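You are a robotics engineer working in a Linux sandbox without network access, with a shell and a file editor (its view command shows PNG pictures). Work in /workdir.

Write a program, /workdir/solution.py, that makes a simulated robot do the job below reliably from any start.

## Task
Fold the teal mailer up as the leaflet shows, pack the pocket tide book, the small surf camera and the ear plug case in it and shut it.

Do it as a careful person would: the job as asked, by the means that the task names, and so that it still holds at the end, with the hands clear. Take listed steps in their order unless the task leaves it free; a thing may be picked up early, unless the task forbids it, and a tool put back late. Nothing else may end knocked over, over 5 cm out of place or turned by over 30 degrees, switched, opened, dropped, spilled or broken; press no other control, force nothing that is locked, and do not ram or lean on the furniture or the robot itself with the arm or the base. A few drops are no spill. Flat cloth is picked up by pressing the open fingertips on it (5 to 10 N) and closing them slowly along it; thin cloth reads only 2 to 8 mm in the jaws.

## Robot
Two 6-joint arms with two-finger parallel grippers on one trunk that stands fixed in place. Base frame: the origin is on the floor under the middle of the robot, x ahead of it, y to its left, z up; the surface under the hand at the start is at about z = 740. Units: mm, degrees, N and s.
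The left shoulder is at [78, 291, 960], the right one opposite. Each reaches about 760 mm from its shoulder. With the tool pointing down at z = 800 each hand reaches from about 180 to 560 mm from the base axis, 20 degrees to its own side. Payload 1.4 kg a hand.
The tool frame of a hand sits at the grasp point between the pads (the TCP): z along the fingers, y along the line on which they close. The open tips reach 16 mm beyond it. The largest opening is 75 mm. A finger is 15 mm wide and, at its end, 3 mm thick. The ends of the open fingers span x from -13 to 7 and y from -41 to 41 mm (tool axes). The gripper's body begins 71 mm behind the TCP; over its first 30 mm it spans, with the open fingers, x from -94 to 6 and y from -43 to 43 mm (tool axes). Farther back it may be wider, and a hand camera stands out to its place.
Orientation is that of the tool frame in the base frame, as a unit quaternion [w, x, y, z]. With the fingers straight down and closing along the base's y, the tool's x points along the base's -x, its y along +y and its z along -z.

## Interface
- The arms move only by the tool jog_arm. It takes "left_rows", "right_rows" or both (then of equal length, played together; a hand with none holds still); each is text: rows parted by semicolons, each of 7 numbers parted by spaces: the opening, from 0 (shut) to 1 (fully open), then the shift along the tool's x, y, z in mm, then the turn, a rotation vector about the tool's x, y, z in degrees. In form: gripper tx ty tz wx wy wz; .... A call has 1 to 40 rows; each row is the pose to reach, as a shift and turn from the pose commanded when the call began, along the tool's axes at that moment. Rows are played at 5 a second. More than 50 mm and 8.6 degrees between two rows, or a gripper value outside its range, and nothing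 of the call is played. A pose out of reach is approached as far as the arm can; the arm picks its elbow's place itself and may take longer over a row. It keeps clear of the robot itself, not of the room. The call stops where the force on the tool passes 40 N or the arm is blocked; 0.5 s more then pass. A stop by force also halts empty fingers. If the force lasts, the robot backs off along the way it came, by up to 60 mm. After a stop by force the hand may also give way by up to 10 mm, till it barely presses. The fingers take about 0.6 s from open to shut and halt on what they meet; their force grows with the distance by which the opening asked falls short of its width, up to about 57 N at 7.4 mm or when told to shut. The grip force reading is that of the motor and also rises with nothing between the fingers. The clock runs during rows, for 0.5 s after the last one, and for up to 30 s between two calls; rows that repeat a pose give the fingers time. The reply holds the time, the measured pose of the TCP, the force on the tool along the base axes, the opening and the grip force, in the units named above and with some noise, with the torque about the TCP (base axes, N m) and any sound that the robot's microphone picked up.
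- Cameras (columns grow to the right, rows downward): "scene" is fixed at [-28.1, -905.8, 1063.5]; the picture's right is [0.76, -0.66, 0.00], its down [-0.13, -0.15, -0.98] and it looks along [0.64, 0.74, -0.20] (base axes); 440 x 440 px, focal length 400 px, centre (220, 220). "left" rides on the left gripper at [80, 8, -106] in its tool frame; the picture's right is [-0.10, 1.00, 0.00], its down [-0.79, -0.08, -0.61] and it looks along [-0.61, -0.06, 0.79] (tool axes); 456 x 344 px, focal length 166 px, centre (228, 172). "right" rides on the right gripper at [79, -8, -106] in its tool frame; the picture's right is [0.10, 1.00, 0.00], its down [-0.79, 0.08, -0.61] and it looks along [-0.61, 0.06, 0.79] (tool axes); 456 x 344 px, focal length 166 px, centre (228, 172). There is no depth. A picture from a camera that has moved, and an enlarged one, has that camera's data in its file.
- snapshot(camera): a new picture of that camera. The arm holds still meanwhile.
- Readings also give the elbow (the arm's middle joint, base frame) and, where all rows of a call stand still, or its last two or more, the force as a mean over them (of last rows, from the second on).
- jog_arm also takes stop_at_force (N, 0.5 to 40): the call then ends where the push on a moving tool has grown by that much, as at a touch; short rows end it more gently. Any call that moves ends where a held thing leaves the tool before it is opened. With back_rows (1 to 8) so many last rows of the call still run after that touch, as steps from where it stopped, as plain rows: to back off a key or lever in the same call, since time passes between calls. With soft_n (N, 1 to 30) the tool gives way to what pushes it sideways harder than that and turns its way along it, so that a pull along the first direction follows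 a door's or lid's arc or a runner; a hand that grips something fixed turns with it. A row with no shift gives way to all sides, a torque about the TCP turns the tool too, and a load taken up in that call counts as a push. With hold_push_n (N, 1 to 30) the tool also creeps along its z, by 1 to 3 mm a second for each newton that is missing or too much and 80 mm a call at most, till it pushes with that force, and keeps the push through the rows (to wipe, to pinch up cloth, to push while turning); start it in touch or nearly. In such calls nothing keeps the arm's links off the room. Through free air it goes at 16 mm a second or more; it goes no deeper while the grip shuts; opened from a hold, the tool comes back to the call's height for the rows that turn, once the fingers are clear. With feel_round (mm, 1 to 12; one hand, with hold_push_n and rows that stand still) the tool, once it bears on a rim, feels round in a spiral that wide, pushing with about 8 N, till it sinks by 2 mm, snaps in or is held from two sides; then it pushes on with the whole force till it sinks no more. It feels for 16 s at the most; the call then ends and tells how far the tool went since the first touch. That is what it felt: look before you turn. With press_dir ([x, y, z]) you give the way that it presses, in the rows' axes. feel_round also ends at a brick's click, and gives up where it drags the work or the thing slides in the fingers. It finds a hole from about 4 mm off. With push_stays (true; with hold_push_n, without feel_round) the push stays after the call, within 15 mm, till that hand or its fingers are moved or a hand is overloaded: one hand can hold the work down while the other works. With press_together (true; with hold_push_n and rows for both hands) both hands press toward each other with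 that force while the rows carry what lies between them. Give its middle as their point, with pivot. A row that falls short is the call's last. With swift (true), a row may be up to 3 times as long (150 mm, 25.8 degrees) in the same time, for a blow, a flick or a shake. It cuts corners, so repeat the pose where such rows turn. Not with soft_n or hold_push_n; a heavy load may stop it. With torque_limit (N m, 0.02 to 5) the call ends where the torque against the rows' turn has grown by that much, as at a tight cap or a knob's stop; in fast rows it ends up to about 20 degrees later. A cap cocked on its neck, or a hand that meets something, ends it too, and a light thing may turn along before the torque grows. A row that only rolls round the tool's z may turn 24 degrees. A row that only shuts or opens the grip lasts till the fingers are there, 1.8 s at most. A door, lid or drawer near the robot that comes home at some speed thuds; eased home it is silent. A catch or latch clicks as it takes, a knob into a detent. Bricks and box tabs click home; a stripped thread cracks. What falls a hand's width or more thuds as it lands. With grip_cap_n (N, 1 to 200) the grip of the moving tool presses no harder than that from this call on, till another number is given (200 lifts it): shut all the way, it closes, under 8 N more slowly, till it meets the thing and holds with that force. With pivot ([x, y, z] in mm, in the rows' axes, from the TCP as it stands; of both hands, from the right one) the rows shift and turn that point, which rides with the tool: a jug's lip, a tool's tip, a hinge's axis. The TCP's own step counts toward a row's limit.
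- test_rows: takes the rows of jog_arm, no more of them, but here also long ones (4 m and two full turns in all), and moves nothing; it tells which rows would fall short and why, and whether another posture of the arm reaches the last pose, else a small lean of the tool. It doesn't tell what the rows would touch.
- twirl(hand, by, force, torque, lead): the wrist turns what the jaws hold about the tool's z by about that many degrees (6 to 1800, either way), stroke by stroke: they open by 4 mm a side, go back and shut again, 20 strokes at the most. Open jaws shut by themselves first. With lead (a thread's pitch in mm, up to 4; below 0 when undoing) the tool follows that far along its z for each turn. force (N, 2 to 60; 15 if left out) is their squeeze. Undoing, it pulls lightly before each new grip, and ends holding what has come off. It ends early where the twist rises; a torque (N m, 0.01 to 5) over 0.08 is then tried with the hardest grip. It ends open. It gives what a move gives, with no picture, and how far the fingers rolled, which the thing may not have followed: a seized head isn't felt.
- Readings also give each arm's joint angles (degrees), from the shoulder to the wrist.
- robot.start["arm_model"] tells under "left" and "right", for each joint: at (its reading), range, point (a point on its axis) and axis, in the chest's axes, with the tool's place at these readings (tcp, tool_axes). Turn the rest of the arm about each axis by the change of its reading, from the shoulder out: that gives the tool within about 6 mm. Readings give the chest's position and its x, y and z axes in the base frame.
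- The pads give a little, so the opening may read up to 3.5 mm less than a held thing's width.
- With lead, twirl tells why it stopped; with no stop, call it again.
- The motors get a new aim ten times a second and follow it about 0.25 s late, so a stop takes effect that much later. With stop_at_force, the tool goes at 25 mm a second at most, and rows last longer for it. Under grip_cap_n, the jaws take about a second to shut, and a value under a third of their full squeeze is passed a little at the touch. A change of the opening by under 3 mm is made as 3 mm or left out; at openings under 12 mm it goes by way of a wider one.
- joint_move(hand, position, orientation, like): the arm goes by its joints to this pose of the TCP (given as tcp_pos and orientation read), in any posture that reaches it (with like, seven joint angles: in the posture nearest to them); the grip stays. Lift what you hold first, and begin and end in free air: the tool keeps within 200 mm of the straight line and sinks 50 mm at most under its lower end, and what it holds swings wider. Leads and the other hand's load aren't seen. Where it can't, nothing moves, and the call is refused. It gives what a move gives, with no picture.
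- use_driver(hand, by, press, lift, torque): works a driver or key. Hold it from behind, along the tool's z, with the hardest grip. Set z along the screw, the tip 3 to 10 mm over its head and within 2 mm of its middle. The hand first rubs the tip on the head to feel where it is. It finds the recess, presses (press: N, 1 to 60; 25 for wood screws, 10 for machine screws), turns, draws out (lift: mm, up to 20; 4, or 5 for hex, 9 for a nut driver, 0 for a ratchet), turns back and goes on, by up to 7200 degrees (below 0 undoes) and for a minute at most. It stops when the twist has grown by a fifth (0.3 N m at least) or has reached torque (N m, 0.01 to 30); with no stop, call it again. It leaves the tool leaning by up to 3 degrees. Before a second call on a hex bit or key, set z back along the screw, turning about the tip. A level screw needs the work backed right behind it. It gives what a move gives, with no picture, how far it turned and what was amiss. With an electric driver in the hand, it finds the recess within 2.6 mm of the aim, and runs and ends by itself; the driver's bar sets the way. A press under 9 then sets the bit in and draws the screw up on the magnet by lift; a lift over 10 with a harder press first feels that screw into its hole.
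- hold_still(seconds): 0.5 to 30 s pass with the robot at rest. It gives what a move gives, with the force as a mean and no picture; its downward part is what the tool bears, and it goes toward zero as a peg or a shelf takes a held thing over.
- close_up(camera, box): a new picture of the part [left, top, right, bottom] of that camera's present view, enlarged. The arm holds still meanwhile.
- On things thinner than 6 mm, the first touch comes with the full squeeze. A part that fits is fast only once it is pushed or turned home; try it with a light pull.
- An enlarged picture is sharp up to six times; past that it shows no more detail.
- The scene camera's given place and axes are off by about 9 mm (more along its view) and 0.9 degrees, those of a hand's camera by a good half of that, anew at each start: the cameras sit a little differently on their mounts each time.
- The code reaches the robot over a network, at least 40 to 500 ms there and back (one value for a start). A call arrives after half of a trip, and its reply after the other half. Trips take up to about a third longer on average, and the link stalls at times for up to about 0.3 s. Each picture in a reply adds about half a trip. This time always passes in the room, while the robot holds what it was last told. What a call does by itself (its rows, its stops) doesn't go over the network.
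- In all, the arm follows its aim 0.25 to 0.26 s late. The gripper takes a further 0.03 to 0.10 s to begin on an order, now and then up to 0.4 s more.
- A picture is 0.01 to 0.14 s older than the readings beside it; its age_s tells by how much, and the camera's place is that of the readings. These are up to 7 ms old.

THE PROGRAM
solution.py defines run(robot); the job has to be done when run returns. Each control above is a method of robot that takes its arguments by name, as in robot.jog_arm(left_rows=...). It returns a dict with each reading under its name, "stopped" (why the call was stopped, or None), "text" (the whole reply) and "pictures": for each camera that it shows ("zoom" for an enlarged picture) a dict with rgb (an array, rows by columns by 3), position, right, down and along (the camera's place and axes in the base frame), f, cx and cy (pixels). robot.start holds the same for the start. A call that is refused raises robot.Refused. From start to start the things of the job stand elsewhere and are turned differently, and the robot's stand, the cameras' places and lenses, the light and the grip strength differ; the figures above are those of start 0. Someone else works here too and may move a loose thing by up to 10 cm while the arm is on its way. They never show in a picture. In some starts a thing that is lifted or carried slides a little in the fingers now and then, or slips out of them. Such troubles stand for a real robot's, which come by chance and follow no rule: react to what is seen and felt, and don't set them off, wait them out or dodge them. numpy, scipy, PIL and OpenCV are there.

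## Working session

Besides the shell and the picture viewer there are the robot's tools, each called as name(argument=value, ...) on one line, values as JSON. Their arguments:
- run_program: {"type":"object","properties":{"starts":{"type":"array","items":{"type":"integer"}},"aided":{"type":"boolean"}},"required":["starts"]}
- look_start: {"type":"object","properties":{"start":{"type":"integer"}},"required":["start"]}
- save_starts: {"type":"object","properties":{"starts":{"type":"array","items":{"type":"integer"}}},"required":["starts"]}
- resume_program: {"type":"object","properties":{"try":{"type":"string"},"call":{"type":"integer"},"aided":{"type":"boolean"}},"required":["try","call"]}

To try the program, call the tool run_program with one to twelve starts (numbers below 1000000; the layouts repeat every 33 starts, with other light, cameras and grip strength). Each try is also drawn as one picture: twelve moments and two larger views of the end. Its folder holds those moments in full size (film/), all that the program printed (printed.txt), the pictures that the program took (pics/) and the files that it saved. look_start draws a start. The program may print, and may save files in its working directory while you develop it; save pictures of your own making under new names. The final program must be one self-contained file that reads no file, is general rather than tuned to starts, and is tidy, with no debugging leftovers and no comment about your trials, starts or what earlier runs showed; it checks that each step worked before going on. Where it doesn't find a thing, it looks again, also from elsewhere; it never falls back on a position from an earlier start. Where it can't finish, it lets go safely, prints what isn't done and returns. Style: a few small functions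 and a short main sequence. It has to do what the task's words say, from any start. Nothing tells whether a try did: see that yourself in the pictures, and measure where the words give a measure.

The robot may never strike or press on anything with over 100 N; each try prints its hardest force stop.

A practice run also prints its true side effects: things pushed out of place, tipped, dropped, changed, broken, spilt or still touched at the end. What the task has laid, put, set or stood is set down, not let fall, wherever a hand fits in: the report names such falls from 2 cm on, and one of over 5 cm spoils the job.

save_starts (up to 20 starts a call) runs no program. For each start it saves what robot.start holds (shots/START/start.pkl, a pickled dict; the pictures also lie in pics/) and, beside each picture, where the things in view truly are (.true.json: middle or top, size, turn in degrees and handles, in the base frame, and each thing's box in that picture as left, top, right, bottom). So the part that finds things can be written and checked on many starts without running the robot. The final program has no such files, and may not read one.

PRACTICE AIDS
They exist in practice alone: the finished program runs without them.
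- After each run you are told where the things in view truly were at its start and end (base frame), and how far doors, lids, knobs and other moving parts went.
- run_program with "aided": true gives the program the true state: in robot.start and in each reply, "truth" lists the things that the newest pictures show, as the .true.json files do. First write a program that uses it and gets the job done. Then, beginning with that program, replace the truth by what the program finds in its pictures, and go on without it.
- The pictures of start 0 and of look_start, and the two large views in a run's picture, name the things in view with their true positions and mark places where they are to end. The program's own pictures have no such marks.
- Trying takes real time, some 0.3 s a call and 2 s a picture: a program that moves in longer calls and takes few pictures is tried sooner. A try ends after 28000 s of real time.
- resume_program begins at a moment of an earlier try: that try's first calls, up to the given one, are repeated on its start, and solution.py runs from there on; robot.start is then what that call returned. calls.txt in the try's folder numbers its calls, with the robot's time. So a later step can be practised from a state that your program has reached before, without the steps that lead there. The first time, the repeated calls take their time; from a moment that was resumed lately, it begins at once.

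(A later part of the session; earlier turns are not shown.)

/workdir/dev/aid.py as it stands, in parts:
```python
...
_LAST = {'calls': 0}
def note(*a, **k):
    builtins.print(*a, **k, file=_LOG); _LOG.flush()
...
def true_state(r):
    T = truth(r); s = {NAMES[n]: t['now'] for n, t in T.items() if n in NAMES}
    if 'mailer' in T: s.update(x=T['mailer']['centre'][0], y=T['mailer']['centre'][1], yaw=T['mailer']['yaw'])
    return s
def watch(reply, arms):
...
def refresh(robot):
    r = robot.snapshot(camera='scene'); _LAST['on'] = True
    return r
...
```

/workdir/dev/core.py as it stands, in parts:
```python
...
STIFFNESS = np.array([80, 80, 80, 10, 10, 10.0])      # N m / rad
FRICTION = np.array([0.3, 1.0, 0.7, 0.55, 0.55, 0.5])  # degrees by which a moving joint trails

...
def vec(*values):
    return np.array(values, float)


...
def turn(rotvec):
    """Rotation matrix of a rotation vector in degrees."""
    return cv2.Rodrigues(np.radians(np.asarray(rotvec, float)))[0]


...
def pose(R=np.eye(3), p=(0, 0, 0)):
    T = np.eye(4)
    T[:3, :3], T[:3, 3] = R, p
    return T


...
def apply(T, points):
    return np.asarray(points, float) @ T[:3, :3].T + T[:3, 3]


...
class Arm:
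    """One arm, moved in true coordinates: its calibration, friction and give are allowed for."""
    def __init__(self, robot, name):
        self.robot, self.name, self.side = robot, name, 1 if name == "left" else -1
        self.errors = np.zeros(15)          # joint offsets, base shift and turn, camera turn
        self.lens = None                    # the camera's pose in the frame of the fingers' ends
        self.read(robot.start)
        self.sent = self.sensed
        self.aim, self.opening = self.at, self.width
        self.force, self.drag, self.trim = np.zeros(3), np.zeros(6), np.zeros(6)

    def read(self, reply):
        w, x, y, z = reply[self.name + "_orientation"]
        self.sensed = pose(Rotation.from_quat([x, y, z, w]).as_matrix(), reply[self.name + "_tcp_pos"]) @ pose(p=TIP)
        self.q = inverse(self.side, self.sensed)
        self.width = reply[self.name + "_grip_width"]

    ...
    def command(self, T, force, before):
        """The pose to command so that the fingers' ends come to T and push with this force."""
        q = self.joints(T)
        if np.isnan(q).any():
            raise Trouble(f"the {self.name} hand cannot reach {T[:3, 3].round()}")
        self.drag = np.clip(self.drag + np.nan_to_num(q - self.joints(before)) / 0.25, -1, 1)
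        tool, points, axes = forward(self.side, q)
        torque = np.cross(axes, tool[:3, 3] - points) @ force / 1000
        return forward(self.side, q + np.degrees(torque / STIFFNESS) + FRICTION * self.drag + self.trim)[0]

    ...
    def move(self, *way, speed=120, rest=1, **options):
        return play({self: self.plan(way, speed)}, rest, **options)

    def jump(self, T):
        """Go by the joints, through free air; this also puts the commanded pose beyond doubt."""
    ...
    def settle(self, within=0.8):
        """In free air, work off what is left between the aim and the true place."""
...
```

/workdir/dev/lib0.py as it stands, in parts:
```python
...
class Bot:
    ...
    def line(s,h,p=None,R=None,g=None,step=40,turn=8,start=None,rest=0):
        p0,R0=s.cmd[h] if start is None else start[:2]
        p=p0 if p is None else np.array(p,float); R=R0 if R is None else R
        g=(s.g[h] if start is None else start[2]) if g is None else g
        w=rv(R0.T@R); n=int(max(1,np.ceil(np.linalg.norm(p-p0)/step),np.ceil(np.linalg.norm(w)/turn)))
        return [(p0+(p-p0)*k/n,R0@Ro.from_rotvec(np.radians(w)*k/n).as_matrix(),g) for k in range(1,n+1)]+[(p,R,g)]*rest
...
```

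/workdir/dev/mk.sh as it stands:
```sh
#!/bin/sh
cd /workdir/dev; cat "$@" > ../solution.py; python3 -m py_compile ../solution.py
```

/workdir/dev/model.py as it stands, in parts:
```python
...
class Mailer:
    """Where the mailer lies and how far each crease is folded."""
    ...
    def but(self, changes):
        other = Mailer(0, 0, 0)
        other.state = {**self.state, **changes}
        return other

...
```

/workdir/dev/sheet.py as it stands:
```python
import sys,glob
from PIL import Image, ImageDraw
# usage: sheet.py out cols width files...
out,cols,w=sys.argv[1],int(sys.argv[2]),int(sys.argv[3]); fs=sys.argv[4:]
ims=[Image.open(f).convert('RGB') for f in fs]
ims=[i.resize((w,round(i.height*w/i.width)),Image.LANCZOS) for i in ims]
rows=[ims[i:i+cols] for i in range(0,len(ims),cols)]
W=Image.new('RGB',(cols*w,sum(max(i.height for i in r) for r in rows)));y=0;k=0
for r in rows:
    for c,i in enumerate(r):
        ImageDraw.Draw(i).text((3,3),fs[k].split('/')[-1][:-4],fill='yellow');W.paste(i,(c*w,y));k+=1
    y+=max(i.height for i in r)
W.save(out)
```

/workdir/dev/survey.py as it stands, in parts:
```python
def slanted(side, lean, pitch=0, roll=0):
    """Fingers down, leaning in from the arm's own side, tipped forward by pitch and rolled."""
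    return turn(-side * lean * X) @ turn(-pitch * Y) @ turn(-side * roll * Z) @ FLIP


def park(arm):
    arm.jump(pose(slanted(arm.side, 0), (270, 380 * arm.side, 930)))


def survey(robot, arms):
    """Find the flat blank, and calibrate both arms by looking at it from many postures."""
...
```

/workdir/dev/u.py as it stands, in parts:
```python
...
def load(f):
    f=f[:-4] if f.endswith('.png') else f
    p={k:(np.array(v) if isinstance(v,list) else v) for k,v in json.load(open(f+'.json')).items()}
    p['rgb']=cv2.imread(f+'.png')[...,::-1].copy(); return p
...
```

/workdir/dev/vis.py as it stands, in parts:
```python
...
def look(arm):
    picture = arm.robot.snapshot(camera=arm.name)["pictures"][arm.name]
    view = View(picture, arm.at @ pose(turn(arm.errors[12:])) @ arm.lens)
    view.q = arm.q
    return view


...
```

run_program(starts=[18,22])

```text
start 18: the program ran to its end; ended at 100 s after 77 calls; force stops 0; side effects: none; picture: runs/015_start18/film.png
truly, at the start (base frame, mm): teal mailer middle [433.0, 79.0, 741.0], turned 175.0 degrees; pocket tide book middle [633.0, 312.0, 748.0], turned 135.0 degrees; teal mailer inside top [432.0, 75.0, 743.0], turned 175.0 degrees; small surf camera middle [420.0, -291.0, 752.0], turned 172.0 degrees; ear plug case middle [297.0, 305.0, 749.0], turned -176.0 degrees; teal mailer right back ear middle [315.0, 4.0, 741.0], turned to 0.0 degrees (shut 90.0, open 0.0); teal mailer right lid wing middle [316.0, -82.0, 741.0], turned to 0.0 degrees (shut 90.0, open 0.0); teal mailer right wall top middle [276.0, 92.0, 741.0], turned to -0.0 degrees (shut 90.0, open 0.0); teal mailer right inner wall middle [242.0, 95.0, 741.0], turned to -0.0 degrees (shut 90.0, open 0.0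); teal mailer right outer wall middle [311.0, 89.0, 741.0], turned to -0.0 degrees (shut 90.0, open 0.0); teal mailer right front ear middle [329.0, 172.0, 741.0], turned to -0.0 degrees (shut 90.0, open 0.0); teal mailer back wall middle [426.0, -7.0, 741.0], turned to -0.0 degrees (shut 90.0, open 0.0); teal mailer lid middle [418.0, -90.0, 741.0], turned to -0.0 degrees (shut 90.0, open 0.0); teal mailer front wall middle [440.0, 164.0, 741.0], turned to 0.0 degrees (shut 90.0, open 0.0); teal mailer tuck flap middle [412.0, -170.0, 741.0], turned to -0.0 degrees (shut 90.0, open 0.0); teal mailer left lid wing middle [521.0, -99.0, 741.0], turned to 0.0 degrees (shut 90.0, open 0.0)
truly, at the end (base frame, mm): teal mailer middle [433.0, 79.0, 741.0], turned 175.0 degrees; pocket tide book middle [633.0, 312.0, 748.0], turned 135.0 degrees; teal mailer inside top [432.0, 75.0, 743.0], turned 175.0 degrees; small surf camera middle [420.0, -291.0, 752.0], turned 172.0 degrees; ear plug case middle [297.0, 305.0, 749.0], turned -176.0 degrees; teal mailer front wall middle [440.0, 164.0, 741.0], turned to 0.0 degrees (shut 90.0, open 0.0); teal mailer tuck flap middle [412.0, -170.0, 741.0], turned to -0.0 degrees (shut 90.0, open 0.0); teal mailer lid middle [418.0, -90.0, 741.0], turned to -0.0 degrees (shut 90.0, open 0.0); teal mailer right front ear middle [329.0, 172.0, 741.0], turned to -0.0 degrees (shut 90.0, open 0.0); teal mailer left lid wing middle [521.0, -99.0, 741.0], turned to 0.0 degrees (shut 90.0, open 0.0); teal mailer right lid wing middle [316.0, -82.0, 741.0], turned to 0.0 degrees (shut 90.0, open 0.0); teal mailer right outer wall middle [311.0, 89.0, 741.0], turned to -0.0 degrees (shut 90.0, open 0.0); teal mailer back wall middle [426.0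, -7.0, 741.0], turned to -0.0 degrees (shut 90.0, open 0.0); teal mailer left front ear middle [551.0, 153.0, 741.0], turned to -0.0 degrees (shut 90.0, open 0.0); teal mailer left outer wall middle [555.0, 68.0, 741.0], turned to -0.0 degrees (shut 90.0, open 0.0); teal mailer right wall top middle [276.0, 92.0, 741.0], turned to -0.0 degrees (shut 90.0, open 0.0)
truly, parts that move: teal mailer right back ear turns from 90 (shut) to 0 (open) degrees: 0 at the start, 0 to 0 on the way, 0 at the end; teal mailer right lid wing turns from 90 (shut) to 0 (open) degrees: 0 at the start, 0 to 0 on the way, 0 at the end; teal mailer right wall top turns from 90 (shut) to 0 (open) degrees: -0 at the start, -0 to -0 on the way, -0 at the end; teal mailer right inner wall turns from 90 (shut) to 0 (open) degrees: -0 at the start, -0 to -0 on the way, -0 at the end; teal mailer right outer wall turns from 90 (shut) to 0 (open) degrees: -0 at the start, -0 to -0 on the way, -0 at the end; teal mailer right front ear turns from 90 (shut) to 0 (open) degrees: -0 at the start, -0 to -0 on the way, -0 at the end; teal mailer back wall turns from 90 (shut) to 0 (open) degrees: -0 at the start, -0 to -0 on the way, -0 at the end; teal mailer lid turns from 90 (shut) to 0 (open) degrees: -0 at the start, -0 to -0 on the way, -0 at the end

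start 22: the program ran to its end; ended at 109 s after 77 calls; force stops 0; side effects: none; picture: runs/015_start22/film.png
truly, at the start (base frame, mm): teal mailer middle [420.0, 56.0, 741.0], turned -75.0 degrees; pocket tide book middle [670.0, 356.0, 748.0], turned 61.0 degrees; teal mailer inside top [424.0, 57.0, 743.0], turned -75.0 degrees; small surf camera middle [629.0, -203.0, 752.0], turned -35.0 degrees; ear plug case middle [448.0, 497.0, 749.0], turned 91.0 degrees; teal mailer right front ear middle [367.0, -73.0, 741.0], turned to -0.0 degrees (shut 90.0, open 0.0); teal mailer front wall middle [338.0, 34.0, 741.0], turned to -0.0 degrees (shut 90.0, open 0.0); teal mailer left inner wall middle [371.0, 241.0, 741.0], turned to 0.0 degrees (shut 90.0, open 0.0); teal mailer left wall top middle [380.0, 208.0, 741.0], turned to 0.0 degrees (shut 90.0, open 0.0); teal mailer left front ear middle [310.0, 142.0, 741.0], turned to -0.0 degrees (shut 90.0, open 0.0); teal mailer left outer wall middle [389.0, 175.0, 741.0], turned to -0.0 degrees (shut 90.0, open 0.0); teal mailer right outer wall middle [451.0, -62.0, 741.0], turned to -0.0 degrees (shut 90.0, open 0.0); teal mailer right wall top middle [460.0, -96.0, 741.0], turned to 0.0 degrees (shut 90.0, open 0.0); teal mailer right inner wall middle [469.0, -129.0, 741.0], turned to 0.0 degrees (shut 90.0, open 0.0); teal mailer left back ear middle [473.0, 185.0, 741.0], turned to 0.0 degrees (shut 90.0, open 0.0); teal mailer right back ear middle [530.0, -30.0, 741.0], turned to 0.0 degrees (shut 90.0, open 0.0)
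truly, at the end (base frame, mm): teal mailer middle [420.0, 56.0, 741.0], turned -75.0 degrees; pocket tide book middle [670.0, 356.0, 748.0], turned 61.0 degrees; teal mailer inside top [424.0, 57.0, 743.0], turned -75.0 degrees; small surf camera middle [629.0, -203.0, 752.0], turned -35.0 degrees; ear plug case middle [448.0, 497.0, 749.0], turned 91.0 degrees; teal mailer right inner wall middle [469.0, -129.0, 741.0], turned to 0.0 degrees (shut 90.0, open 0.0); teal mailer left outer wall middle [389.0, 175.0, 741.0], turned to -0.0 degrees (shut 90.0, open 0.0); teal mailer right wall top middle [460.0, -96.0, 741.0], turned to 0.0 degrees (shut 90.0, open 0.0); teal mailer left back ear middle [473.0, 185.0, 741.0], turned to 0.0 degrees (shut 90.0, open 0.0); teal mailer left wall top middle [380.0, 208.0, 741.0], turned to 0.0 degrees (shut 90.0, open 0.0); teal mailer right outer wall middle [451.0, -62.0, 741.0], turned to -0.0 degrees (shut 90.0, open 0.0); teal mailer right front ear middle [367.0, -73.0, 741.0], turned to -0.0 degrees (shut 90.0, open 0.0); teal mailer back wall middle [503.0, 78.0, 741.0], turned to -0.0 degrees (shut 90.0, open 0.0); teal mailer left inner wall middle [371.0, 241.0, 741.0], turned to 0.0 degrees (shut 90.0, open 0.0); teal mailer left front ear middle [310.0, 142.0, 741.0], turned to -0.0 degrees (shut 90.0, open 0.0); teal mailer front wall middle [338.0, 34.0, 741.0], turned to -0.0 degrees (shut 90.0, open 0.0)
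truly, parts that move: teal mailer right front ear turns from 90 (shut) to 0 (open) degrees: -0 at the start, -0 to -0 on the way, -0 at the end; teal mailer front wall turns from 90 (shut) to 0 (open) degrees: -0 at the start, -0 to -0 on the way, -0 at the end; teal mailer left inner wall turns from 90 (shut) to 0 (open) degrees: 0 at the start, 0 to 0 on the way, 0 at the end; teal mailer left wall top turns from 90 (shut) to 0 (open) degrees: 0 at the start, 0 to 0 on the way, 0 at the end; teal mailer left front ear turns from 90 (shut) to 0 (open) degrees: -0 at the start, -0 to -0 on the way, -0 at the end; teal mailer left outer wall turns from 90 (shut) to 0 (open) degrees: -0 at the start, -0 to -0 on the way, -0 at the end; teal mailer right outer wall turns from 90 (shut) to 0 (open) degrees: -0 at the start, -0 to -0 on the way, -0 at the end; teal mailer right wall top turns from 90 (shut) to 0 (open) degrees: 0 at the start, 0 to 0 on the way, 0 at the end
```

```bash
cd /workdir; python3 - <<'EOF'
import pickle,numpy as np
import matplotlib; matplotlib.use('Agg')
EOF
python3 - <<'EOF'
import pickle,numpy as np,cv2
np.set_printoptions(precision=2,suppress=True,linewidth=200)
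W=np.full((4*150,6*230,3),255,'u1')
for r,(s,h) in enumerate([(18,0),(18,1),(22,0),(22,1)]):
    D=pickle.load(open(f'runs/015_start{s}/id.pkl','rb'))
    for j in range(6):
        x0,y0=j*230,r*150+75
        for v in (-1,0,1): cv2.line(W,(x0,y0-v*45),(x0+215,y0-v*45),(200,200,200) if v else (0,0,0))
        for lean,c in ((10,(255,0,0)),(60,(0,160,0)),(35,(0,0,255))):
            e=np.array([d[1]-d[3][h][j] for d in D if d[0]==lean])
            P=np.c_[x0+5+np.arange(len(e))*9,y0-e*45].astype('i4'); cv2.polylines(W,[P],False,c,1,cv2.LINE_AA)
cv2.imwrite('v/a.png',W)
EOF
```

```text
Traceback (most recent call last):
  File "<stdin>", line 2, in <module>
ModuleNotFoundError: No module named 'matplotlib'
```

View /workdir/v/a.png

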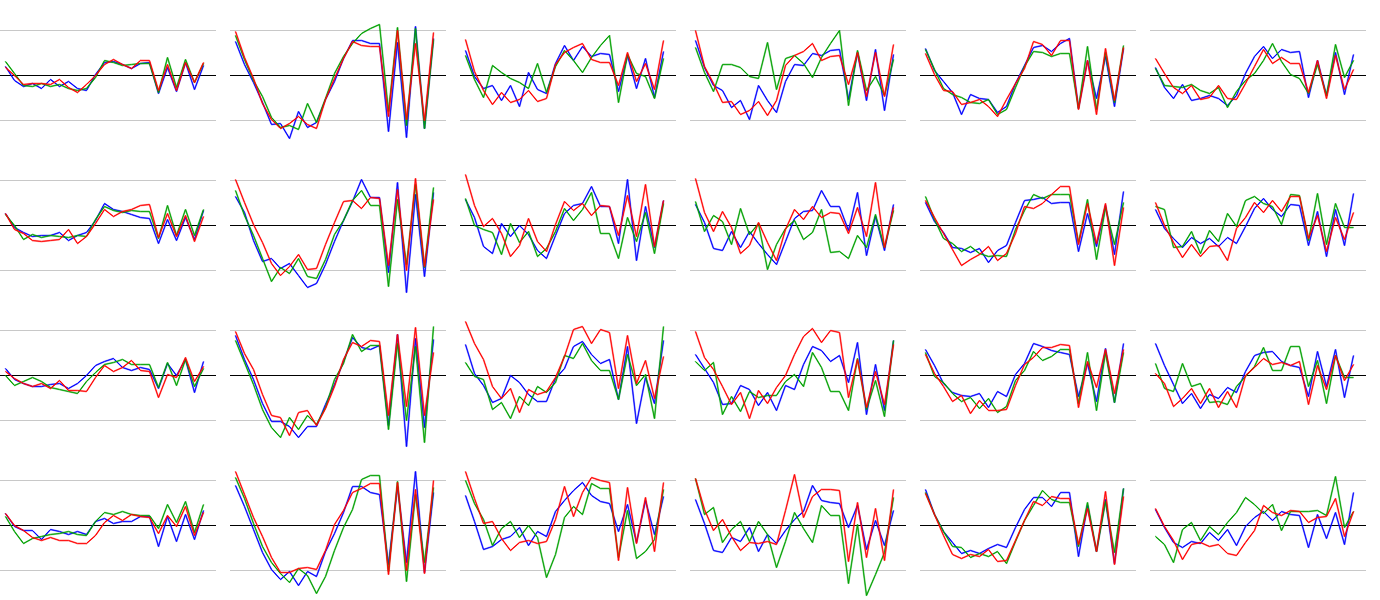

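```bash
cd /workdir; python3 - <<'EOF'
s=open('dev/core.py').read()
s=s.replace("[0.3, 1.0, 0.7, 0.55, 0.55, 0.5]","[0.27, 0.95, 0.55, 0.45, 0.6, 0.45]")
open('dev/core.py','w').write(s)
EOF
cat >> dev/aid.py <<'EOF'
def boot(robot, path):
    arms = Arm(robot, 'left'), Arm(robot, 'right')
    cal, state = pickle.load(open(path, 'rb'))[:2]
    for a, (e, l) in zip(arms, cal):
        a.errors, a.lens = e, l; a.aim = a.at
    _LAST['on'] = True
    return arms, Mailer(0, 0, 0).but(state)

EOF
cat > dev/e11.py <<'EOF'
def run(robot):
    arms, mailer = boot(robot, '/workdir/runs/014_start18/state.pkl'); L, R = arms
    for a in arms: park(a)
    refresh(robot)
    M = mailer.frame
    H = slanted(-1, 30)
    R.jump(pose(H, apply(M, (0, 0, 60))))
    R.move((pose(H, apply(M, (0, 0, 10))), 0), (pose(H, apply(M, (0, 0, 4))), 0, -14 * Z), speed=60)
    out = -M[:3, 1]
    def lifter(angle, radius, lean, w):
        z = -out * np.sin(np.radians(lean)) - Z * np.cos(np.radians(lean)); x = np.cross(out, Z); x *= -np.sign(x[0])
        Rm = np.array([x, np.cross(z, x), z]).T
        low = np.sign(Rm[:, 1] @ out)
        d = out * np.cos(np.radians(angle)) + Z * np.sin(np.radians(angle))
        return pose(Rm, apply(M, (40, -54, 1.4)) + d * radius) @ pose(p=(0, -low * w / 2, 0)), d
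    for lean, w in ((15, 30), (45, 30), (68, 40)):
        note('lean', lean)
        T, d = lifter(0, 72, lean, w)
        L.jump(pose(p=50 * Z) @ T)
        L.move((pose(p=6 * Z) @ T, w), (T, w, -4 * Z), speed=40)
        T, d = lifter(0, 63, lean, w)
        L.move((T, w, -4 * Z), (T, w, -4 * Z - 10 * d), speed=30)
        box = [168, 120, 288, 210]
        robot.close_up(camera='left', box=box)
        L.move((T, w, - 8 * d), speed=30)
        for a in (4, 8, 14):
            T, d = lifter(a, 63, lean, w)
            L.move((T, w, -8 * d + 1 * Z), speed=30)
            robot.close_up(camera='left', box=box)
        L.move((lifter(14, 85, lean, w)[0], w), speed=60)
        L.move((pose(p=40 * Z) @ L.aim))
EOF
sh dev/mk.sh core.py model.py vis.py survey.py aid.py e11.py
```

```text
(no output)
```

resume_program(try="014_start18", call=1, aided=true)

```text
start 18: the program ran to its end; ended at 48 s after 44 calls; force stops 0; side effects: lost mailer is still touched; picture: runs/016_start18/film.png
truly, at the start (base frame, mm): teal mailer middle [433.0, 79.0, 741.0], turned 175.0 degrees; pocket tide book middle [633.0, 312.0, 748.0], turned 135.0 degrees; teal mailer inside top [432.0, 75.0, 743.0], turned 175.0 degrees; small surf camera middle [420.0, -291.0, 752.0], turned 172.0 degrees; ear plug case middle [297.0, 305.0, 749.0], turned -176.0 degrees; teal mailer right back ear middle [315.0, 4.0, 741.0], turned to 0.0 degrees (shut 90.0, open 0.0); teal mailer right lid wing middle [316.0, -82.0, 741.0], turned to 0.0 degrees (shut 90.0, open 0.0); teal mailer right wall top middle [276.0, 92.0, 741.0], turned to -0.0 degrees (shut 90.0, open 0.0); teal mailer right inner wall middle [242.0, 95.0, 741.0], turned to -0.0 degrees (shut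 90.0, open 0.0); teal mailer right outer wall middle [311.0, 89.0, 741.0], turned to -0.0 degrees (shut 90.0, open 0.0); teal mailer right front ear middle [329.0, 172.0, 741.0], turned to -0.0 degrees (shut 90.0, open 0.0); teal mailer back wall middle [426.0, -7.0, 741.0], turned to -0.0 degrees (shut 90.0, open 0.0); teal mailer lid middle [418.0, -90.0, 741.0], turned to -0.0 degrees (shut 90.0, open 0.0); teal mailer front wall middle [440.0, 164.0, 741.0], turned to 0.0 degrees (shut 90.0, open 0.0); teal mailer tuck flap middle [412.0, -170.0, 741.0], turned to -0.0 degrees (shut 90.0, open 0.0); teal mailer left lid wing middle [521.0, -99.0, 741.0], turned to 0.0 degrees (shut 90.0, open 0.0)
truly, at the end (base frame, mm): teal mailer middle [433.0, 77.0, 741.0], turned 176.0 degrees; pocket tide book middle [633.0, 312.0, 748.0], turned 135.0 degrees; teal mailer inside top [433.0, 73.0, 743.0], turned 176.0 degrees; small surf camera middle [420.0, -291.0, 752.0], turned 172.0 degrees; ear plug case middle [297.0, 305.0, 749.0], turned -176.0 degrees; teal mailer back wall middle [427.0, -8.0, 741.0], turned to 0.0 degrees (shut 90.0, open 0.0); teal mailer front wall middle [440.0, 162.0, 741.0], turned to 0.0 degrees (shut 90.0, open 0.0); teal mailer right outer wall middle [311.0, 87.0, 742.0], turned to 0.1 degrees (shut 90.0, open 0.0); teal mailer left outer wall middle [555.0, 68.0, 742.0], turned to 0.4 degrees (shut 90.0, open 0.0); teal mailer right front ear middle [329.0, 170.0, 742.0], turned to 0.0 degrees (shut 90.0, open 0.0); teal mailer right back ear middle [316.0, 2.0, 742.0], turned to 0.0 degrees (shut 90.0, open 0.0); teal mailer left back ear middle [538.0, -15.0, 742.0], turned to 0.0 degrees (shut 90.0, open 0.0); teal mailer left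 front ear middle [551.0, 153.0, 742.0], turned to 0.0 degrees (shut 90.0, open 0.0); teal mailer right wall top middle [276.0, 89.0, 742.0], turned to -0.0 degrees (shut 90.0, open 0.0); teal mailer left wall top middle [590.0, 65.0, 742.0], turned to -0.0 degrees (shut 90.0, open 0.0); teal mailer lid middle [420.0, -92.0, 742.0], turned to -0.0 degrees (shut 90.0, open 0.0)
truly, parts that move: teal mailer right back ear turns from 90 (shut) to 0 (open) degrees: 0 at the start, 0 to 0 on the way, 0 at the end; teal mailer right lid wing turns from 90 (shut) to 0 (open) degrees: 0 at the start, 0 to 0 on the way, 0 at the end; teal mailer right wall top turns from 90 (shut) to 0 (open) degrees: -0 at the start, -0 to -0 on the way, -0 at the end; teal mailer right inner wall turns from 90 (shut) to 0 (open) degrees: -0 at the start, -0 to -0 on the way, -0 at the end; teal mailer right outer wall turns from 90 (shut) to 0 (open) degrees: -0 at the start, -0 to 0.1 on the way, 0.1 at the end; teal mailer right front ear turns from 90 (shut) to 0 (open) degrees: -0 at the start, -0 to -0 on the way, 0 at the end; teal mailer back wall turns from 90 (shut) to 0 (open) degrees: -0 at the start, -0 to -0 on the way, 0 at the end; teal mailer lid turns from 90 (shut) to 0 (open) degrees: -0 at the start, -0 to -0 on the way, -0 at the end
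```

```bash
cd /workdir; cut -c1-150 runs/016_start18/log.txt; python3 dev/sheet.py v/a.png 4 400 $(ls runs/016_start18/pics/*zoom*.png | tail -12)
```

```text
t2 l[269.2 383.1 929.2] e[-0.8  3.1 -0.8] F[-1.  0. -0.] w75 M(433 79 175 t0) 
t4 r[ 272.5 -380.5  930.4] e[ 2.5 -0.5  0.4] F[4. 1. 2.] w75 M(433 79 175 t0) 
t6 r[445.3  88.4 807. ] e[-2.5  2.9  7. ] F[-2. -0.  2.] w75 M(433 79 175 t0) 
t8 r[444.4  81.6 742.8] e[-3.4 -3.8 -1.2] F[-4. -2. 17.] w0 M(433 79 175 t0) 
lean 15
t10 l[412.6 201.7 797.3] e[-3.1  2.2  2.1] F[-2.  1.  1.] w75 M(433 79 175 t0) 
t12 l[412.4 202.2 745.3] e[-3.3  2.7  0. ] F[0. 1. 8.] w30 M(433 79 175 t0) 
t14 l[412.6 188.7 746.3] e[-2.5 -1.8  1. ] F[-3. 11.  7.] w30 M(433 78 175 t0) 
t15 l[412.9 189.1 746.5] e[-2.2 -1.4  1.3] F[1. 8. 4.] w30 M(433 78 175 t0) 
t16 l[413.  189.2 747.4] e[-2.1 -1.1 -2.3] F[ 2.  8. -2.] w30 M(433 78 175 t0) 
t18 l[413.2 188.9 750.4] e[-1.9 -1.  -3.7] F[ 2.  7. -3.] w30 M(433 78 175 t0) fr3
t19 l[413.2 189.  754.5] e[-1.7  0.3 -6.1] F[ 0.  7. -3.] w30 M(433 78 175 t0) fr7
t21 l[419.5 209.9 766.3] e[ 3.  -0.   0.4] F[-2. -0. -2.] w30 M(433 78 175 t0) 
t22 l[418.3 210.  804.9] e[ 1.8  0.  -1. ] F[-0. -0. -2.] w30 M(433 78 175 t0) 
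lean 45
t23 l[417.7 203.6 803.5] e[1.7 0.3 1.5] F[-0. -1.  0.] w30 M(433 78 175 t0) 
t25 l[412.2 204.4 752.9] e[-3.8  1.   0.9] F[-4.  0.  8.] w29 M(433 78 175 t0) 
t27 l[411.4 193.2 755.3] e[-4.  -1.2  3.2] F[ 3. 12.  4.] w30 M(433 78 175 t0) 
t28 l[410.5 193.  755.9] e[-4.8 -1.4  3.9] F[-1.  8.  3.] w30 M(433 78 175 t0) 
t30 l[410.3 192.9 757. ] e[-5.1 -1.4  0.6] F[ 1.  7. -2.] w30 M(433 78 175 t0) 
t31 l[410.4 192.7 757.8] e[-4.9 -1.1 -3. ] F[ 1.  8. -2.] w30 M(433 78 175 t0) fr1
t32 l[410.2 192.4 761.2] e[-5.  -0.2 -6. ] F[ 2.  9. -2.] w30 M(433 78 175 t0) fr4
t34 l[417.2 215.  770.3] e[ 0.5  1.1 -2.3] F[-0. -0. -1.] w30 M(433 78 175 t0) fr1
t35 l[417.9 215.2 811.8] e[ 1.2  1.3 -0.8] F[ 1. -0. -1.] w30 M(433 78 175 t0) fr1
lean 68
t36 l[415.8 206.4 810.8] e[-0.4 -0.1  0.8] F[-4. -3.  1.] w30 M(433 78 175 t0) fr1
t38 l[415.6 206.7 761.2] e[-0.7  0.3  1.2] F[-4. -1.  8.] w39 M(433 78 175 t0) fr1
t40 l[415.9 196.4 763. ] e[ 0.2 -1.1  3.1] F[ 4. 11.  3.] w40 M(433 78 176 t0) fr1
t42 l[416.  196.4 763.6] e[ 0.4 -1.1  3.7] F[ 3.  9. -1.] w40 M(433 78 176 t0) fr1
t43 l[414.1 196.2 765.5] e[-1.5 -1.2  1.1] F[ 0.  7. -1.] w40 M(433 77 176 t0) 
t44 l[409.8 178.4 774.3] e[ -5.8 -18.5   5.6] F[ 2.  1. -2.] w40 M(433 77 176 t0) 
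t46 l[407.8 177.7 778.4] e[ -7.7 -17.9   3.2] F[ 3.  2. -2.] w40 M(433 77 176 t0) 
t47 l[418.7 218.3 779.4] e[ 1.7  1.4 -1.1] F[-3. -2.  2.] w40 M(433 77 176 t0) 
t48 l[416.1 217.8 818.7] e[-0.9  0.9 -1.8] F[ 4.  2. -2.] w40 M(433 77 176 t0) 
```

View /workdir/v/a.png

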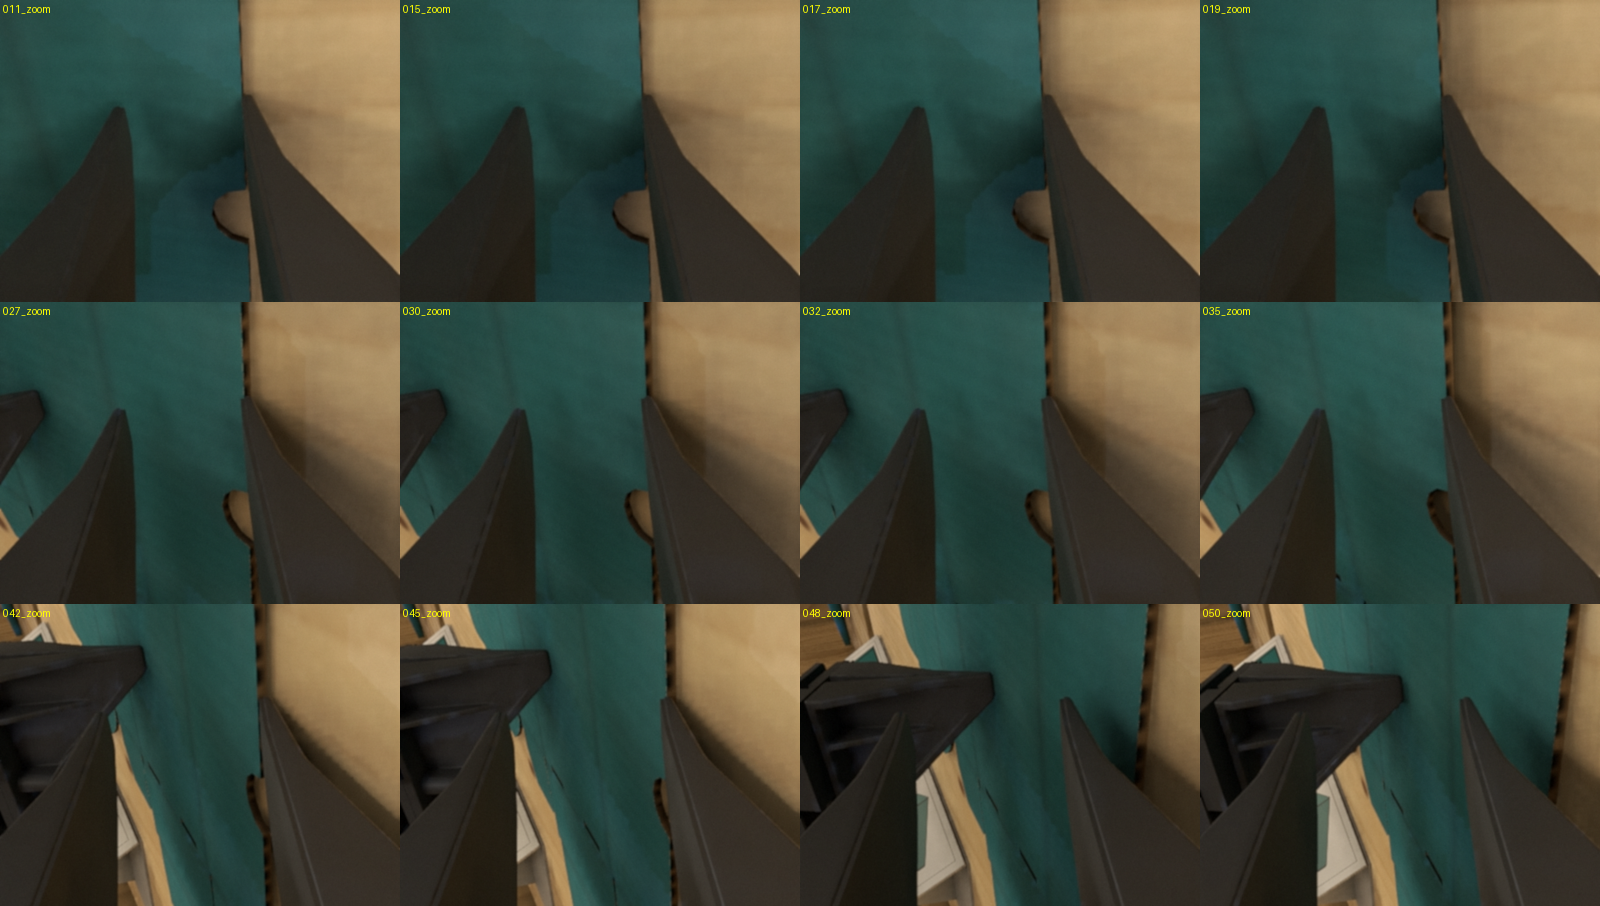

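```bash
cd /workdir; cat > dev/e11.py <<'EOF'
def run(robot):
    arms, mailer = boot(robot, '/workdir/runs/014_start18/state.pkl'); L, R = arms
    for a in arms: park(a)
    refresh(robot)
    M = mailer.frame
    H = slanted(-1, 45)
    R.jump(pose(H, apply(M, (0, 20, 60))))
    R.move((pose(H, apply(M, (0, 20, 10))), 0), (pose(H, apply(M, (0, 20, 4))), 0, -14 * Z), speed=60)
    out = -M[:3, 1]
    def lifter(angle, radius, lean, w):
        z = -out * np.sin(np.radians(lean)) - Z * np.cos(np.radians(lean)); x = np.cross(out, Z); x *= -np.sign(x[0])
        Rm = np.array([x, np.cross(z, x), z]).T
        low = np.sign(Rm[:, 1] @ out)
        d = out * np.cos(np.radians(angle)) + Z * np.sin(np.radians(angle))
        return pose(Rm, apply(M, (40, -54, 1.4)) + d * radius) @ pose(p=(0, -low * w / 2, 0)), d
    lean, w = 15, 30
    T, d = lifter(0, 72, lean, w)
    L.jump(pose(p=50 * Z) @ T)
    L.move((pose(p=6 * Z) @ T, w), (T, w, -4 * Z), speed=40)
    T, d = lifter(0, 63, lean, w)
    L.move((T, w, -4 * Z), (T, w, -4 * Z - 10 * d), speed=30)
    for a in (8, 16, 24, 32, 40, 50):
        T, d = lifter(a, 63, lean, w)
        L.move((T, w, -9 * d + 2 * np.cross(d, np.cross(Z, d))), speed=30)
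    robot.close_up(camera='left', box=[168, 120, 288, 210])
    L.move((lifter(50, 85, lean, w)[0], w), speed=60)
    for k in range(2): watch(robot.hold_still(seconds=5), [L])
    # push from behind with the shut fingers, release, read
    now = true_state(_LAST['reply'])['front']
    if now < 15: return
    L.move((lifter(30, 100, 60, 0)[0], 0))
    L.move((lifter(5, 80, 60, 0)[0], 0), (lifter(6, 52, 60, 0)[0], 0), speed=60)
    for a in (60, 90, 110, 130):
        way = [(lifter(b, 52, 60, 0)[0], 0) for b in np.arange(now - 15, a, 8)]
        L.move(*way, speed=60)
        L.move(*way[::-1], speed=60)
        now = true_state(_LAST['reply'])['front']
    for k in range(3): watch(robot.hold_still(seconds=20), [L])
    refresh(robot); look(L)
EOF
sh dev/mk.sh core.py model.py vis.py survey.py aid.py e11.py
```

```text
(no output)
```

resume_program(try="014_start18", call=1, aided=true)

```text
start 18: the program ran to its end; ended at 34 s after 18 calls; force stops 0; side effects: lost mailer is still touched; picture: runs/017_start18/film.png
truly, at the start (base frame, mm): teal mailer middle [433.0, 79.0, 741.0], turned 175.0 degrees; pocket tide book middle [633.0, 312.0, 748.0], turned 135.0 degrees; teal mailer inside top [432.0, 75.0, 743.0], turned 175.0 degrees; small surf camera middle [420.0, -291.0, 752.0], turned 172.0 degrees; ear plug case middle [297.0, 305.0, 749.0], turned -176.0 degrees; teal mailer right back ear middle [315.0, 4.0, 741.0], turned to 0.0 degrees (shut 90.0, open 0.0); teal mailer right lid wing middle [316.0, -82.0, 741.0], turned to 0.0 degrees (shut 90.0, open 0.0); teal mailer right wall top middle [276.0, 92.0, 741.0], turned to -0.0 degrees (shut 90.0, open 0.0); teal mailer right inner wall middle [242.0, 95.0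, 741.0], turned to -0.0 degrees (shut 90.0, open 0.0); teal mailer right outer wall middle [311.0, 89.0, 741.0], turned to -0.0 degrees (shut 90.0, open 0.0); teal mailer right front ear middle [329.0, 172.0, 741.0], turned to -0.0 degrees (shut 90.0, open 0.0); teal mailer back wall middle [426.0, -7.0, 741.0], turned to -0.0 degrees (shut 90.0, open 0.0); teal mailer lid middle [418.0, -90.0, 741.0], turned to -0.0 degrees (shut 90.0, open 0.0); teal mailer front wall middle [440.0, 164.0, 741.0], turned to 0.0 degrees (shut 90.0, open 0.0); teal mailer tuck flap middle [412.0, -170.0, 741.0], turned to -0.0 degrees (shut 90.0, open 0.0); teal mailer left lid wing middle [521.0, -99.0, 741.0], turned to 0.0 degrees (shut 90.0, open 0.0)
truly, at the end (base frame, mm): teal mailer middle [433.0, 77.0, 741.0], turned 176.0 degrees; pocket tide book middle [633.0, 312.0, 748.0], turned 135.0 degrees; teal mailer inside top [433.0, 73.0, 743.0], turned 176.0 degrees; small surf camera middle [420.0, -291.0, 752.0], turned 172.0 degrees; ear plug case middle [297.0, 305.0, 749.0], turned -176.0 degrees; teal mailer back wall middle [427.0, -8.0, 742.0], turned to 0.1 degrees (shut 90.0, open 0.0); teal mailer front wall middle [439.0, 162.0, 742.0], turned to 0.0 degrees (shut 90.0, open 0.0); teal mailer right front ear middle [328.0, 169.0, 742.0], turned to 0.1 degrees (shut 90.0, open 0.0); teal mailer right back ear middle [316.0, 1.0, 742.0], turned to 0.1 degrees (shut 90.0, open 0.0); teal mailer right outer wall middle [311.0, 86.0, 742.0], turned to 0.1 degrees (shut 90.0, open 0.0); teal mailer left back ear middle [538.0, -15.0, 742.0], turned to 0.0 degrees (shut 90.0, open 0.0); teal mailer left outer wall middle [555.0, 68.0, 742.0], turned to 0.6 degrees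 (shut 90.0, open 0.0); teal mailer lid middle [421.0, -92.0, 742.0], turned to -0.1 degrees (shut 90.0, open 0.0); teal mailer right wall top middle [276.0, 88.0, 742.0], turned to -0.1 degrees (shut 90.0, open 0.0); teal mailer left front ear middle [550.0, 153.0, 742.0], turned to 0.1 degrees (shut 90.0, open 0.0); teal mailer left wall top middle [590.0, 66.0, 742.0], turned to 0.0 degrees (shut 90.0, open 0.0)
truly, parts that move: teal mailer right back ear turns from 90 (shut) to 0 (open) degrees: 0 at the start, 0 to 0.1 on the way, 0.1 at the end; teal mailer right lid wing turns from 90 (shut) to 0 (open) degrees: 0 at the start, 0 to 0 on the way, 0 at the end; teal mailer right wall top turns from 90 (shut) to 0 (open) degrees: -0 at the start, -0.1 to -0 on the way, -0.1 at the end; teal mailer right inner wall turns from 90 (shut) to 0 (open) degrees: -0 at the start, -0 to -0 on the way, -0 at the end; teal mailer right outer wall turns from 90 (shut) to 0 (open) degrees: -0 at the start, -0 to 0.1 on the way, 0.1 at the end; teal mailer right front ear turns from 90 (shut) to 0 (open) degrees: -0 at the start, -0 to 0.1 on the way, 0.1 at the end; teal mailer back wall turns from 90 (shut) to 0 (open) degrees: -0 at the start, -0 to 0.1 on the way, 0.1 at the end; teal mailer lid turns from 90 (shut) to 0 (open) degrees: -0 at the start, -0.1 to -0 on the way, -0.1 at the end
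```

```bash
cd /workdir; cut -c1-150 runs/017_start18/log.txt
```

```text
t2 l[269.2 383.1 929.2] e[-0.8  3.1 -0.8] F[-1.  0. -0.] w75 M(433 79 175 t0) 
t4 r[ 271.6 -379.6  929.9] e[ 1.6  0.4 -0.1] F[2. 2. 1.] w75 M(433 79 175 t0) 
t6 r[439.8  65.5 799.8] e[-6.5  0.  -0.2] F[-2. -0.  2.] w75 M(433 79 175 t0) 
t8 r[441.6  62.5 742.6] e[-4.7 -3.  -1.4] F[-4. -3. 18.] w0 M(433 79 175 t0) 
t10 l[413.6 201.4 797.8] e[-2.1  1.9  2.5] F[-5.  2.  2.] w75 M(433 79 175 t0) 
t12 l[412.6 202.1 745.3] e[-3.1  2.6  0. ] F[-2.  1.  9.] w30 M(433 79 175 t0) 
t14 l[412.9 188.  746.4] e[-2.2 -2.5  1.1] F[-1. 11.  7.] w30 M(433 78 175 t0) 
t15 l[413.1 187.1 751.7] e[-2.  -2.8 -2.4] F[ 1.  9. -3.] w30 M(433 77 176 t0) fr4 Lo1
t16 l[412.9 186.3 757.3] e[-2.1 -1.8 -5.4] F[-0.  8. -3.] w30 M(433 77 176 t0) fr9 Lo1
t17 l[404.2 150.2 770.3] e[-10.5 -34.9  -0.6] F[-0.  0. -2.] w30 M(433 77 176 t0) Lo1
t19 l[412.6 143.2 783. ] e[ -1.9 -37.8   4.3] F[-1.  0. -1.] w30 M(433 77 176 t0) Lo1
t20 l[412.1 141.1 784.4] e[ -2.  -34.7  -1.4] F[-0.  0. -2.] w30 M(433 77 176 t0) Lo1
t21 l[412.3 140.  787. ] e[ -1.3 -28.   -6.5] F[ 1.  0. -3.] w30 M(433 77 176 t0) Lo1
t23 l[415.9 180.9 809.5] e[ 1.4 -1.3 -0.9] F[ 1. -1. -1.] w30 M(433 77 176 t0) Lo1
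t28 l[415.9 180.9 809.5] e[ 1.4 -1.3 -0.9] F[ 0. -0. -1.] w30 M(433 77 176 t0) Lo1
t34 l[415.9 180.9 809.5] e[ 1.4 -1.3 -0.9] F[ 1.  1. -2.] w30 M(433 77 176 t0) Lo1
```

```bash
cd /workdir; python3 - <<'EOF'
s=open('dev/core.py').read()
s=s.replace("torque = np.cross(axes, tool[:3, 3] - points) @ force / 1000","torque = np.cross(axes, apply(tool, self.bearing) - points) @ force / 1000")
s=s.replace("        self.force, self.drag, self.trim = np.zeros(3), np.zeros(6), np.zeros(6)\n\n    def read","        self.force, self.drag, self.trim = np.zeros(3), np.zeros(6), np.zeros(6)\n        self.bearing = np.zeros(3)          # where on the hand the force acts\n\n    def read")
open('dev/core.py','w').write(s)
EOF
cat > dev/e11.py <<'EOF'
def about(point, axis, angle):
    R = turn(axis * angle); return pose(R, point - R @ point)
def run(robot):
    arms, mailer = boot(robot, '/workdir/runs/014_start18/state.pkl'); L, R = arms
    for a in arms: park(a)
    refresh(robot)
    M = mailer.frame
    out = -M[:3, 1]; axis = np.cross(out, Z); crease = apply(M, (30, -54, 1.4))
    x = axis * -np.sign(axis[0]); Rm = np.array([x, np.cross(-Z, x), -Z]).T
    low = np.sign(Rm[:, 1] @ out)
    T = pose(Rm, crease + out * 31.5 + 1.4 * Z)
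    L.jump(pose(p=50 * Z) @ T)
    L.bearing = vec(0, -low * 30, 0)
    L.move((pose(p=6 * Z) @ T, 75), (T, 75, -20 * Z), speed=40)
    robot.close_up(camera='left', box=[158, 110, 298, 215])
    L.move((T, 0, -20 * Z), rest=6, grip_cap_n=8)
    robot.close_up(camera='left', box=[158, 110, 298, 215])
    L.bearing = vec(0, -low * 35, 0)
    for a in (8, 16, 24, 32, 40, 50):
        L.move((about(crease, axis, a) @ T, 0, -20 * Z), speed=40)
    robot.close_up(camera='left', box=[158, 110, 298, 215])
    L.move((L.aim, 75, -5 * Z), rest=4, grip_cap_n=200)
    L.move((pose(p=60 * Z) @ L.aim, 75))
    for k in range(2): watch(robot.hold_still(seconds=10), [L])
    robot.close_up(camera='left', box=[158, 110, 298, 215])
EOF
sh dev/mk.sh core.py model.py vis.py survey.py aid.py e11.py
```

```text
(no output)
```

resume_program(try="014_start18", call=1, aided=true)

```text
start 18: the program ran to its end; ended at 49 s after 20 calls; force stops 1, the hardest at 42 N; side effects: lost mailer is still touched; picture: runs/018_start18/film.png
truly, at the start (base frame, mm): teal mailer middle [433.0, 79.0, 741.0], turned 175.0 degrees; pocket tide book middle [633.0, 312.0, 748.0], turned 135.0 degrees; teal mailer inside top [432.0, 75.0, 743.0], turned 175.0 degrees; small surf camera middle [420.0, -291.0, 752.0], turned 172.0 degrees; ear plug case middle [297.0, 305.0, 749.0], turned -176.0 degrees; teal mailer right back ear middle [315.0, 4.0, 741.0], turned to 0.0 degrees (shut 90.0, open 0.0); teal mailer right lid wing middle [316.0, -82.0, 741.0], turned to 0.0 degrees (shut 90.0, open 0.0); teal mailer right wall top middle [276.0, 92.0, 741.0], turned to -0.0 degrees (shut 90.0, open 0.0); teal mailer right inner wall middle [242.0, 95.0, 741.0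], turned to -0.0 degrees (shut 90.0, open 0.0); teal mailer right outer wall middle [311.0, 89.0, 741.0], turned to -0.0 degrees (shut 90.0, open 0.0); teal mailer right front ear middle [329.0, 172.0, 741.0], turned to -0.0 degrees (shut 90.0, open 0.0); teal mailer back wall middle [426.0, -7.0, 741.0], turned to -0.0 degrees (shut 90.0, open 0.0); teal mailer lid middle [418.0, -90.0, 741.0], turned to -0.0 degrees (shut 90.0, open 0.0); teal mailer front wall middle [440.0, 164.0, 741.0], turned to 0.0 degrees (shut 90.0, open 0.0); teal mailer tuck flap middle [412.0, -170.0, 741.0], turned to -0.0 degrees (shut 90.0, open 0.0); teal mailer left lid wing middle [521.0, -99.0, 741.0], turned to 0.0 degrees (shut 90.0, open 0.0)
truly, at the end (base frame, mm): teal mailer middle [440.0, 85.0, 741.0], turned 175.0 degrees; pocket tide book middle [633.0, 312.0, 748.0], turned 135.0 degrees; teal mailer inside top [439.0, 81.0, 743.0], turned 175.0 degrees; small surf camera middle [420.0, -291.0, 752.0], turned 172.0 degrees; ear plug case middle [297.0, 305.0, 749.0], turned -176.0 degrees; teal mailer front wall middle [447.0, 170.0, 742.0], turned to 0.7 degrees (shut 90.0, open 0.0); teal mailer right front ear middle [336.0, 179.0, 742.0], turned to 0.6 degrees (shut 90.0, open 0.0); teal mailer right outer wall middle [318.0, 96.0, 742.0], turned to 0.7 degrees (shut 90.0, open 0.0); teal mailer left front ear middle [558.0, 159.0, 742.0], turned to 0.1 degrees (shut 90.0, open 0.0); teal mailer back wall middle [432.0, 0.0, 742.0], turned to -0.0 degrees (shut 90.0, open 0.0); teal mailer right wall top middle [283.0, 99.0, 742.0], turned to 0.1 degrees (shut 90.0, open 0.0); teal mailer left outer wall middle [562.0, 74.0, 742.0], turned to 0.2 degrees (shut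 90.0, open 0.0); teal mailer right back ear middle [321.0, 11.0, 742.0], turned to 0.0 degrees (shut 90.0, open 0.0); teal mailer right inner wall middle [249.0, 102.0, 743.0], turned to 0.1 degrees (shut 90.0, open 0.0); teal mailer left wall top middle [596.0, 71.0, 742.0], turned to -0.1 degrees (shut 90.0, open 0.0); teal mailer left back ear middle [543.0, -9.0, 742.0], turned to 0.1 degrees (shut 90.0, open 0.0)
truly, parts that move: teal mailer right back ear turns from 90 (shut) to 0 (open) degrees: 0 at the start, 0 to 0 on the way, 0 at the end; teal mailer right lid wing turns from 90 (shut) to 0 (open) degrees: 0 at the start, 0 to 0 on the way, 0 at the end; teal mailer right wall top turns from 90 (shut) to 0 (open) degrees: -0 at the start, -0 to 0.1 on the way, 0.1 at the end; teal mailer right inner wall turns from 90 (shut) to 0 (open) degrees: -0 at the start, -0 to 0.1 on the way, 0.1 at the end; teal mailer right outer wall turns from 90 (shut) to 0 (open) degrees: -0 at the start, -0 to 0.7 on the way, 0.7 at the end; teal mailer right front ear turns from 90 (shut) to 0 (open) degrees: -0 at the start, -0 to 0.6 on the way, 0.6 at the end; teal mailer back wall turns from 90 (shut) to 0 (open) degrees: -0 at the start, -0 to -0 on the way, -0 at the end; teal mailer lid turns from 90 (shut) to 0 (open) degrees: -0 at the start, -0 to -0 on the way, -0 at the end
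```

```bash
cd /workdir; cut -c1-150 runs/018_start18/log.txt;  python3 dev/sheet.py v/a.png 4 350 $(ls runs/018_start18/pics/*zoom*.png | tail -4)
```

```text
t2 l[269.4 382.8 929. ] e[-0.6  2.8 -1. ] F[-1.  0. -0.] w75 M(433 79 175 t0) 
t4 r[ 271.6 -379.6  929.9] e[ 1.6  0.4 -0.1] F[ 1. -0.  0.] w75 M(433 79 175 t0) 
t6 l[420.8 172.4 795.7] e[-3.1 -0.5  2.9] F[ 0. -0. -0.] w75 M(433 79 175 t0) 
t8 l[419.7 173.6 742.7] e[-4.1  0.7 -0.1] F[ 1.  0. 24.] w75 M(433 79 175 t0) 
t16 l[420.3 174.  742.6] e[-3.6  1.2 -0.2] F[ 0. -1. 24.] w69 M(433 79 175 t0) 
t17 l[419.7 167.1 746.3] e[-4.1 -5.3 -0.9] F[-4. -1. 22.] w52 M(433 81 175 t0) 
t19 l[420.7 155.4 746.4] e[ -3.1 -15.8  -5.1] F[ 0. -5. 19.] w20 M(434 84 175 t0) 
t21 l[421.5 148.9 744. ] e[ -2.1 -20.6 -11.5] F[-3. -2. 18.] w0 M(436 88 175 t0) 
t22 l[421.1 148.  744.3] e[ -2.4 -19.3 -15. ] F[-4. -1. 16.] w0 M(436 88 175 t0) 
t24 l[420.8 147.2 744.3] e[ -2.5 -17.4 -18.5] F[-3. -0. 17.] w0 M(436 88 175 t0) 
t25 l[419.8 146.5 744.3] e[ -3.2 -14.1 -22.1] F[-4.  0. 18.] w0 M(436 88 175 t0) 
t26 l[431.1 165.3 773.2] e[0. 0. 0.] F[-1.  1. -1.] w49 M(440 85 175 t0) fr1 Rfe1 Ro1 STOP stopped in row 3 (left hand): the force on the tool passed 
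t27 l[432.6 166.  778. ] e[0. 0. 0.] F[-0.  1.  3.] w75 M(440 85 175 t0) fr1 Rfe1 Ro1 |left hand out of reach, approached as far as the arm can: row 1
t38 l[432.6 166.  778. ] e[0. 0. 0.] F[-1.  0.  3.] w75 M(440 85 175 t0) fr1 Rfe1 Ro1 |stops so far: 1, the hardest at 42 N
t49 l[432.6 166.  778. ] e[0. 0. 0.] F[-0.  0.  2.] w75 M(440 85 175 t0) fr1 Rfe1 Ro1 |stops so far: 1, the hardest at 42 N
```

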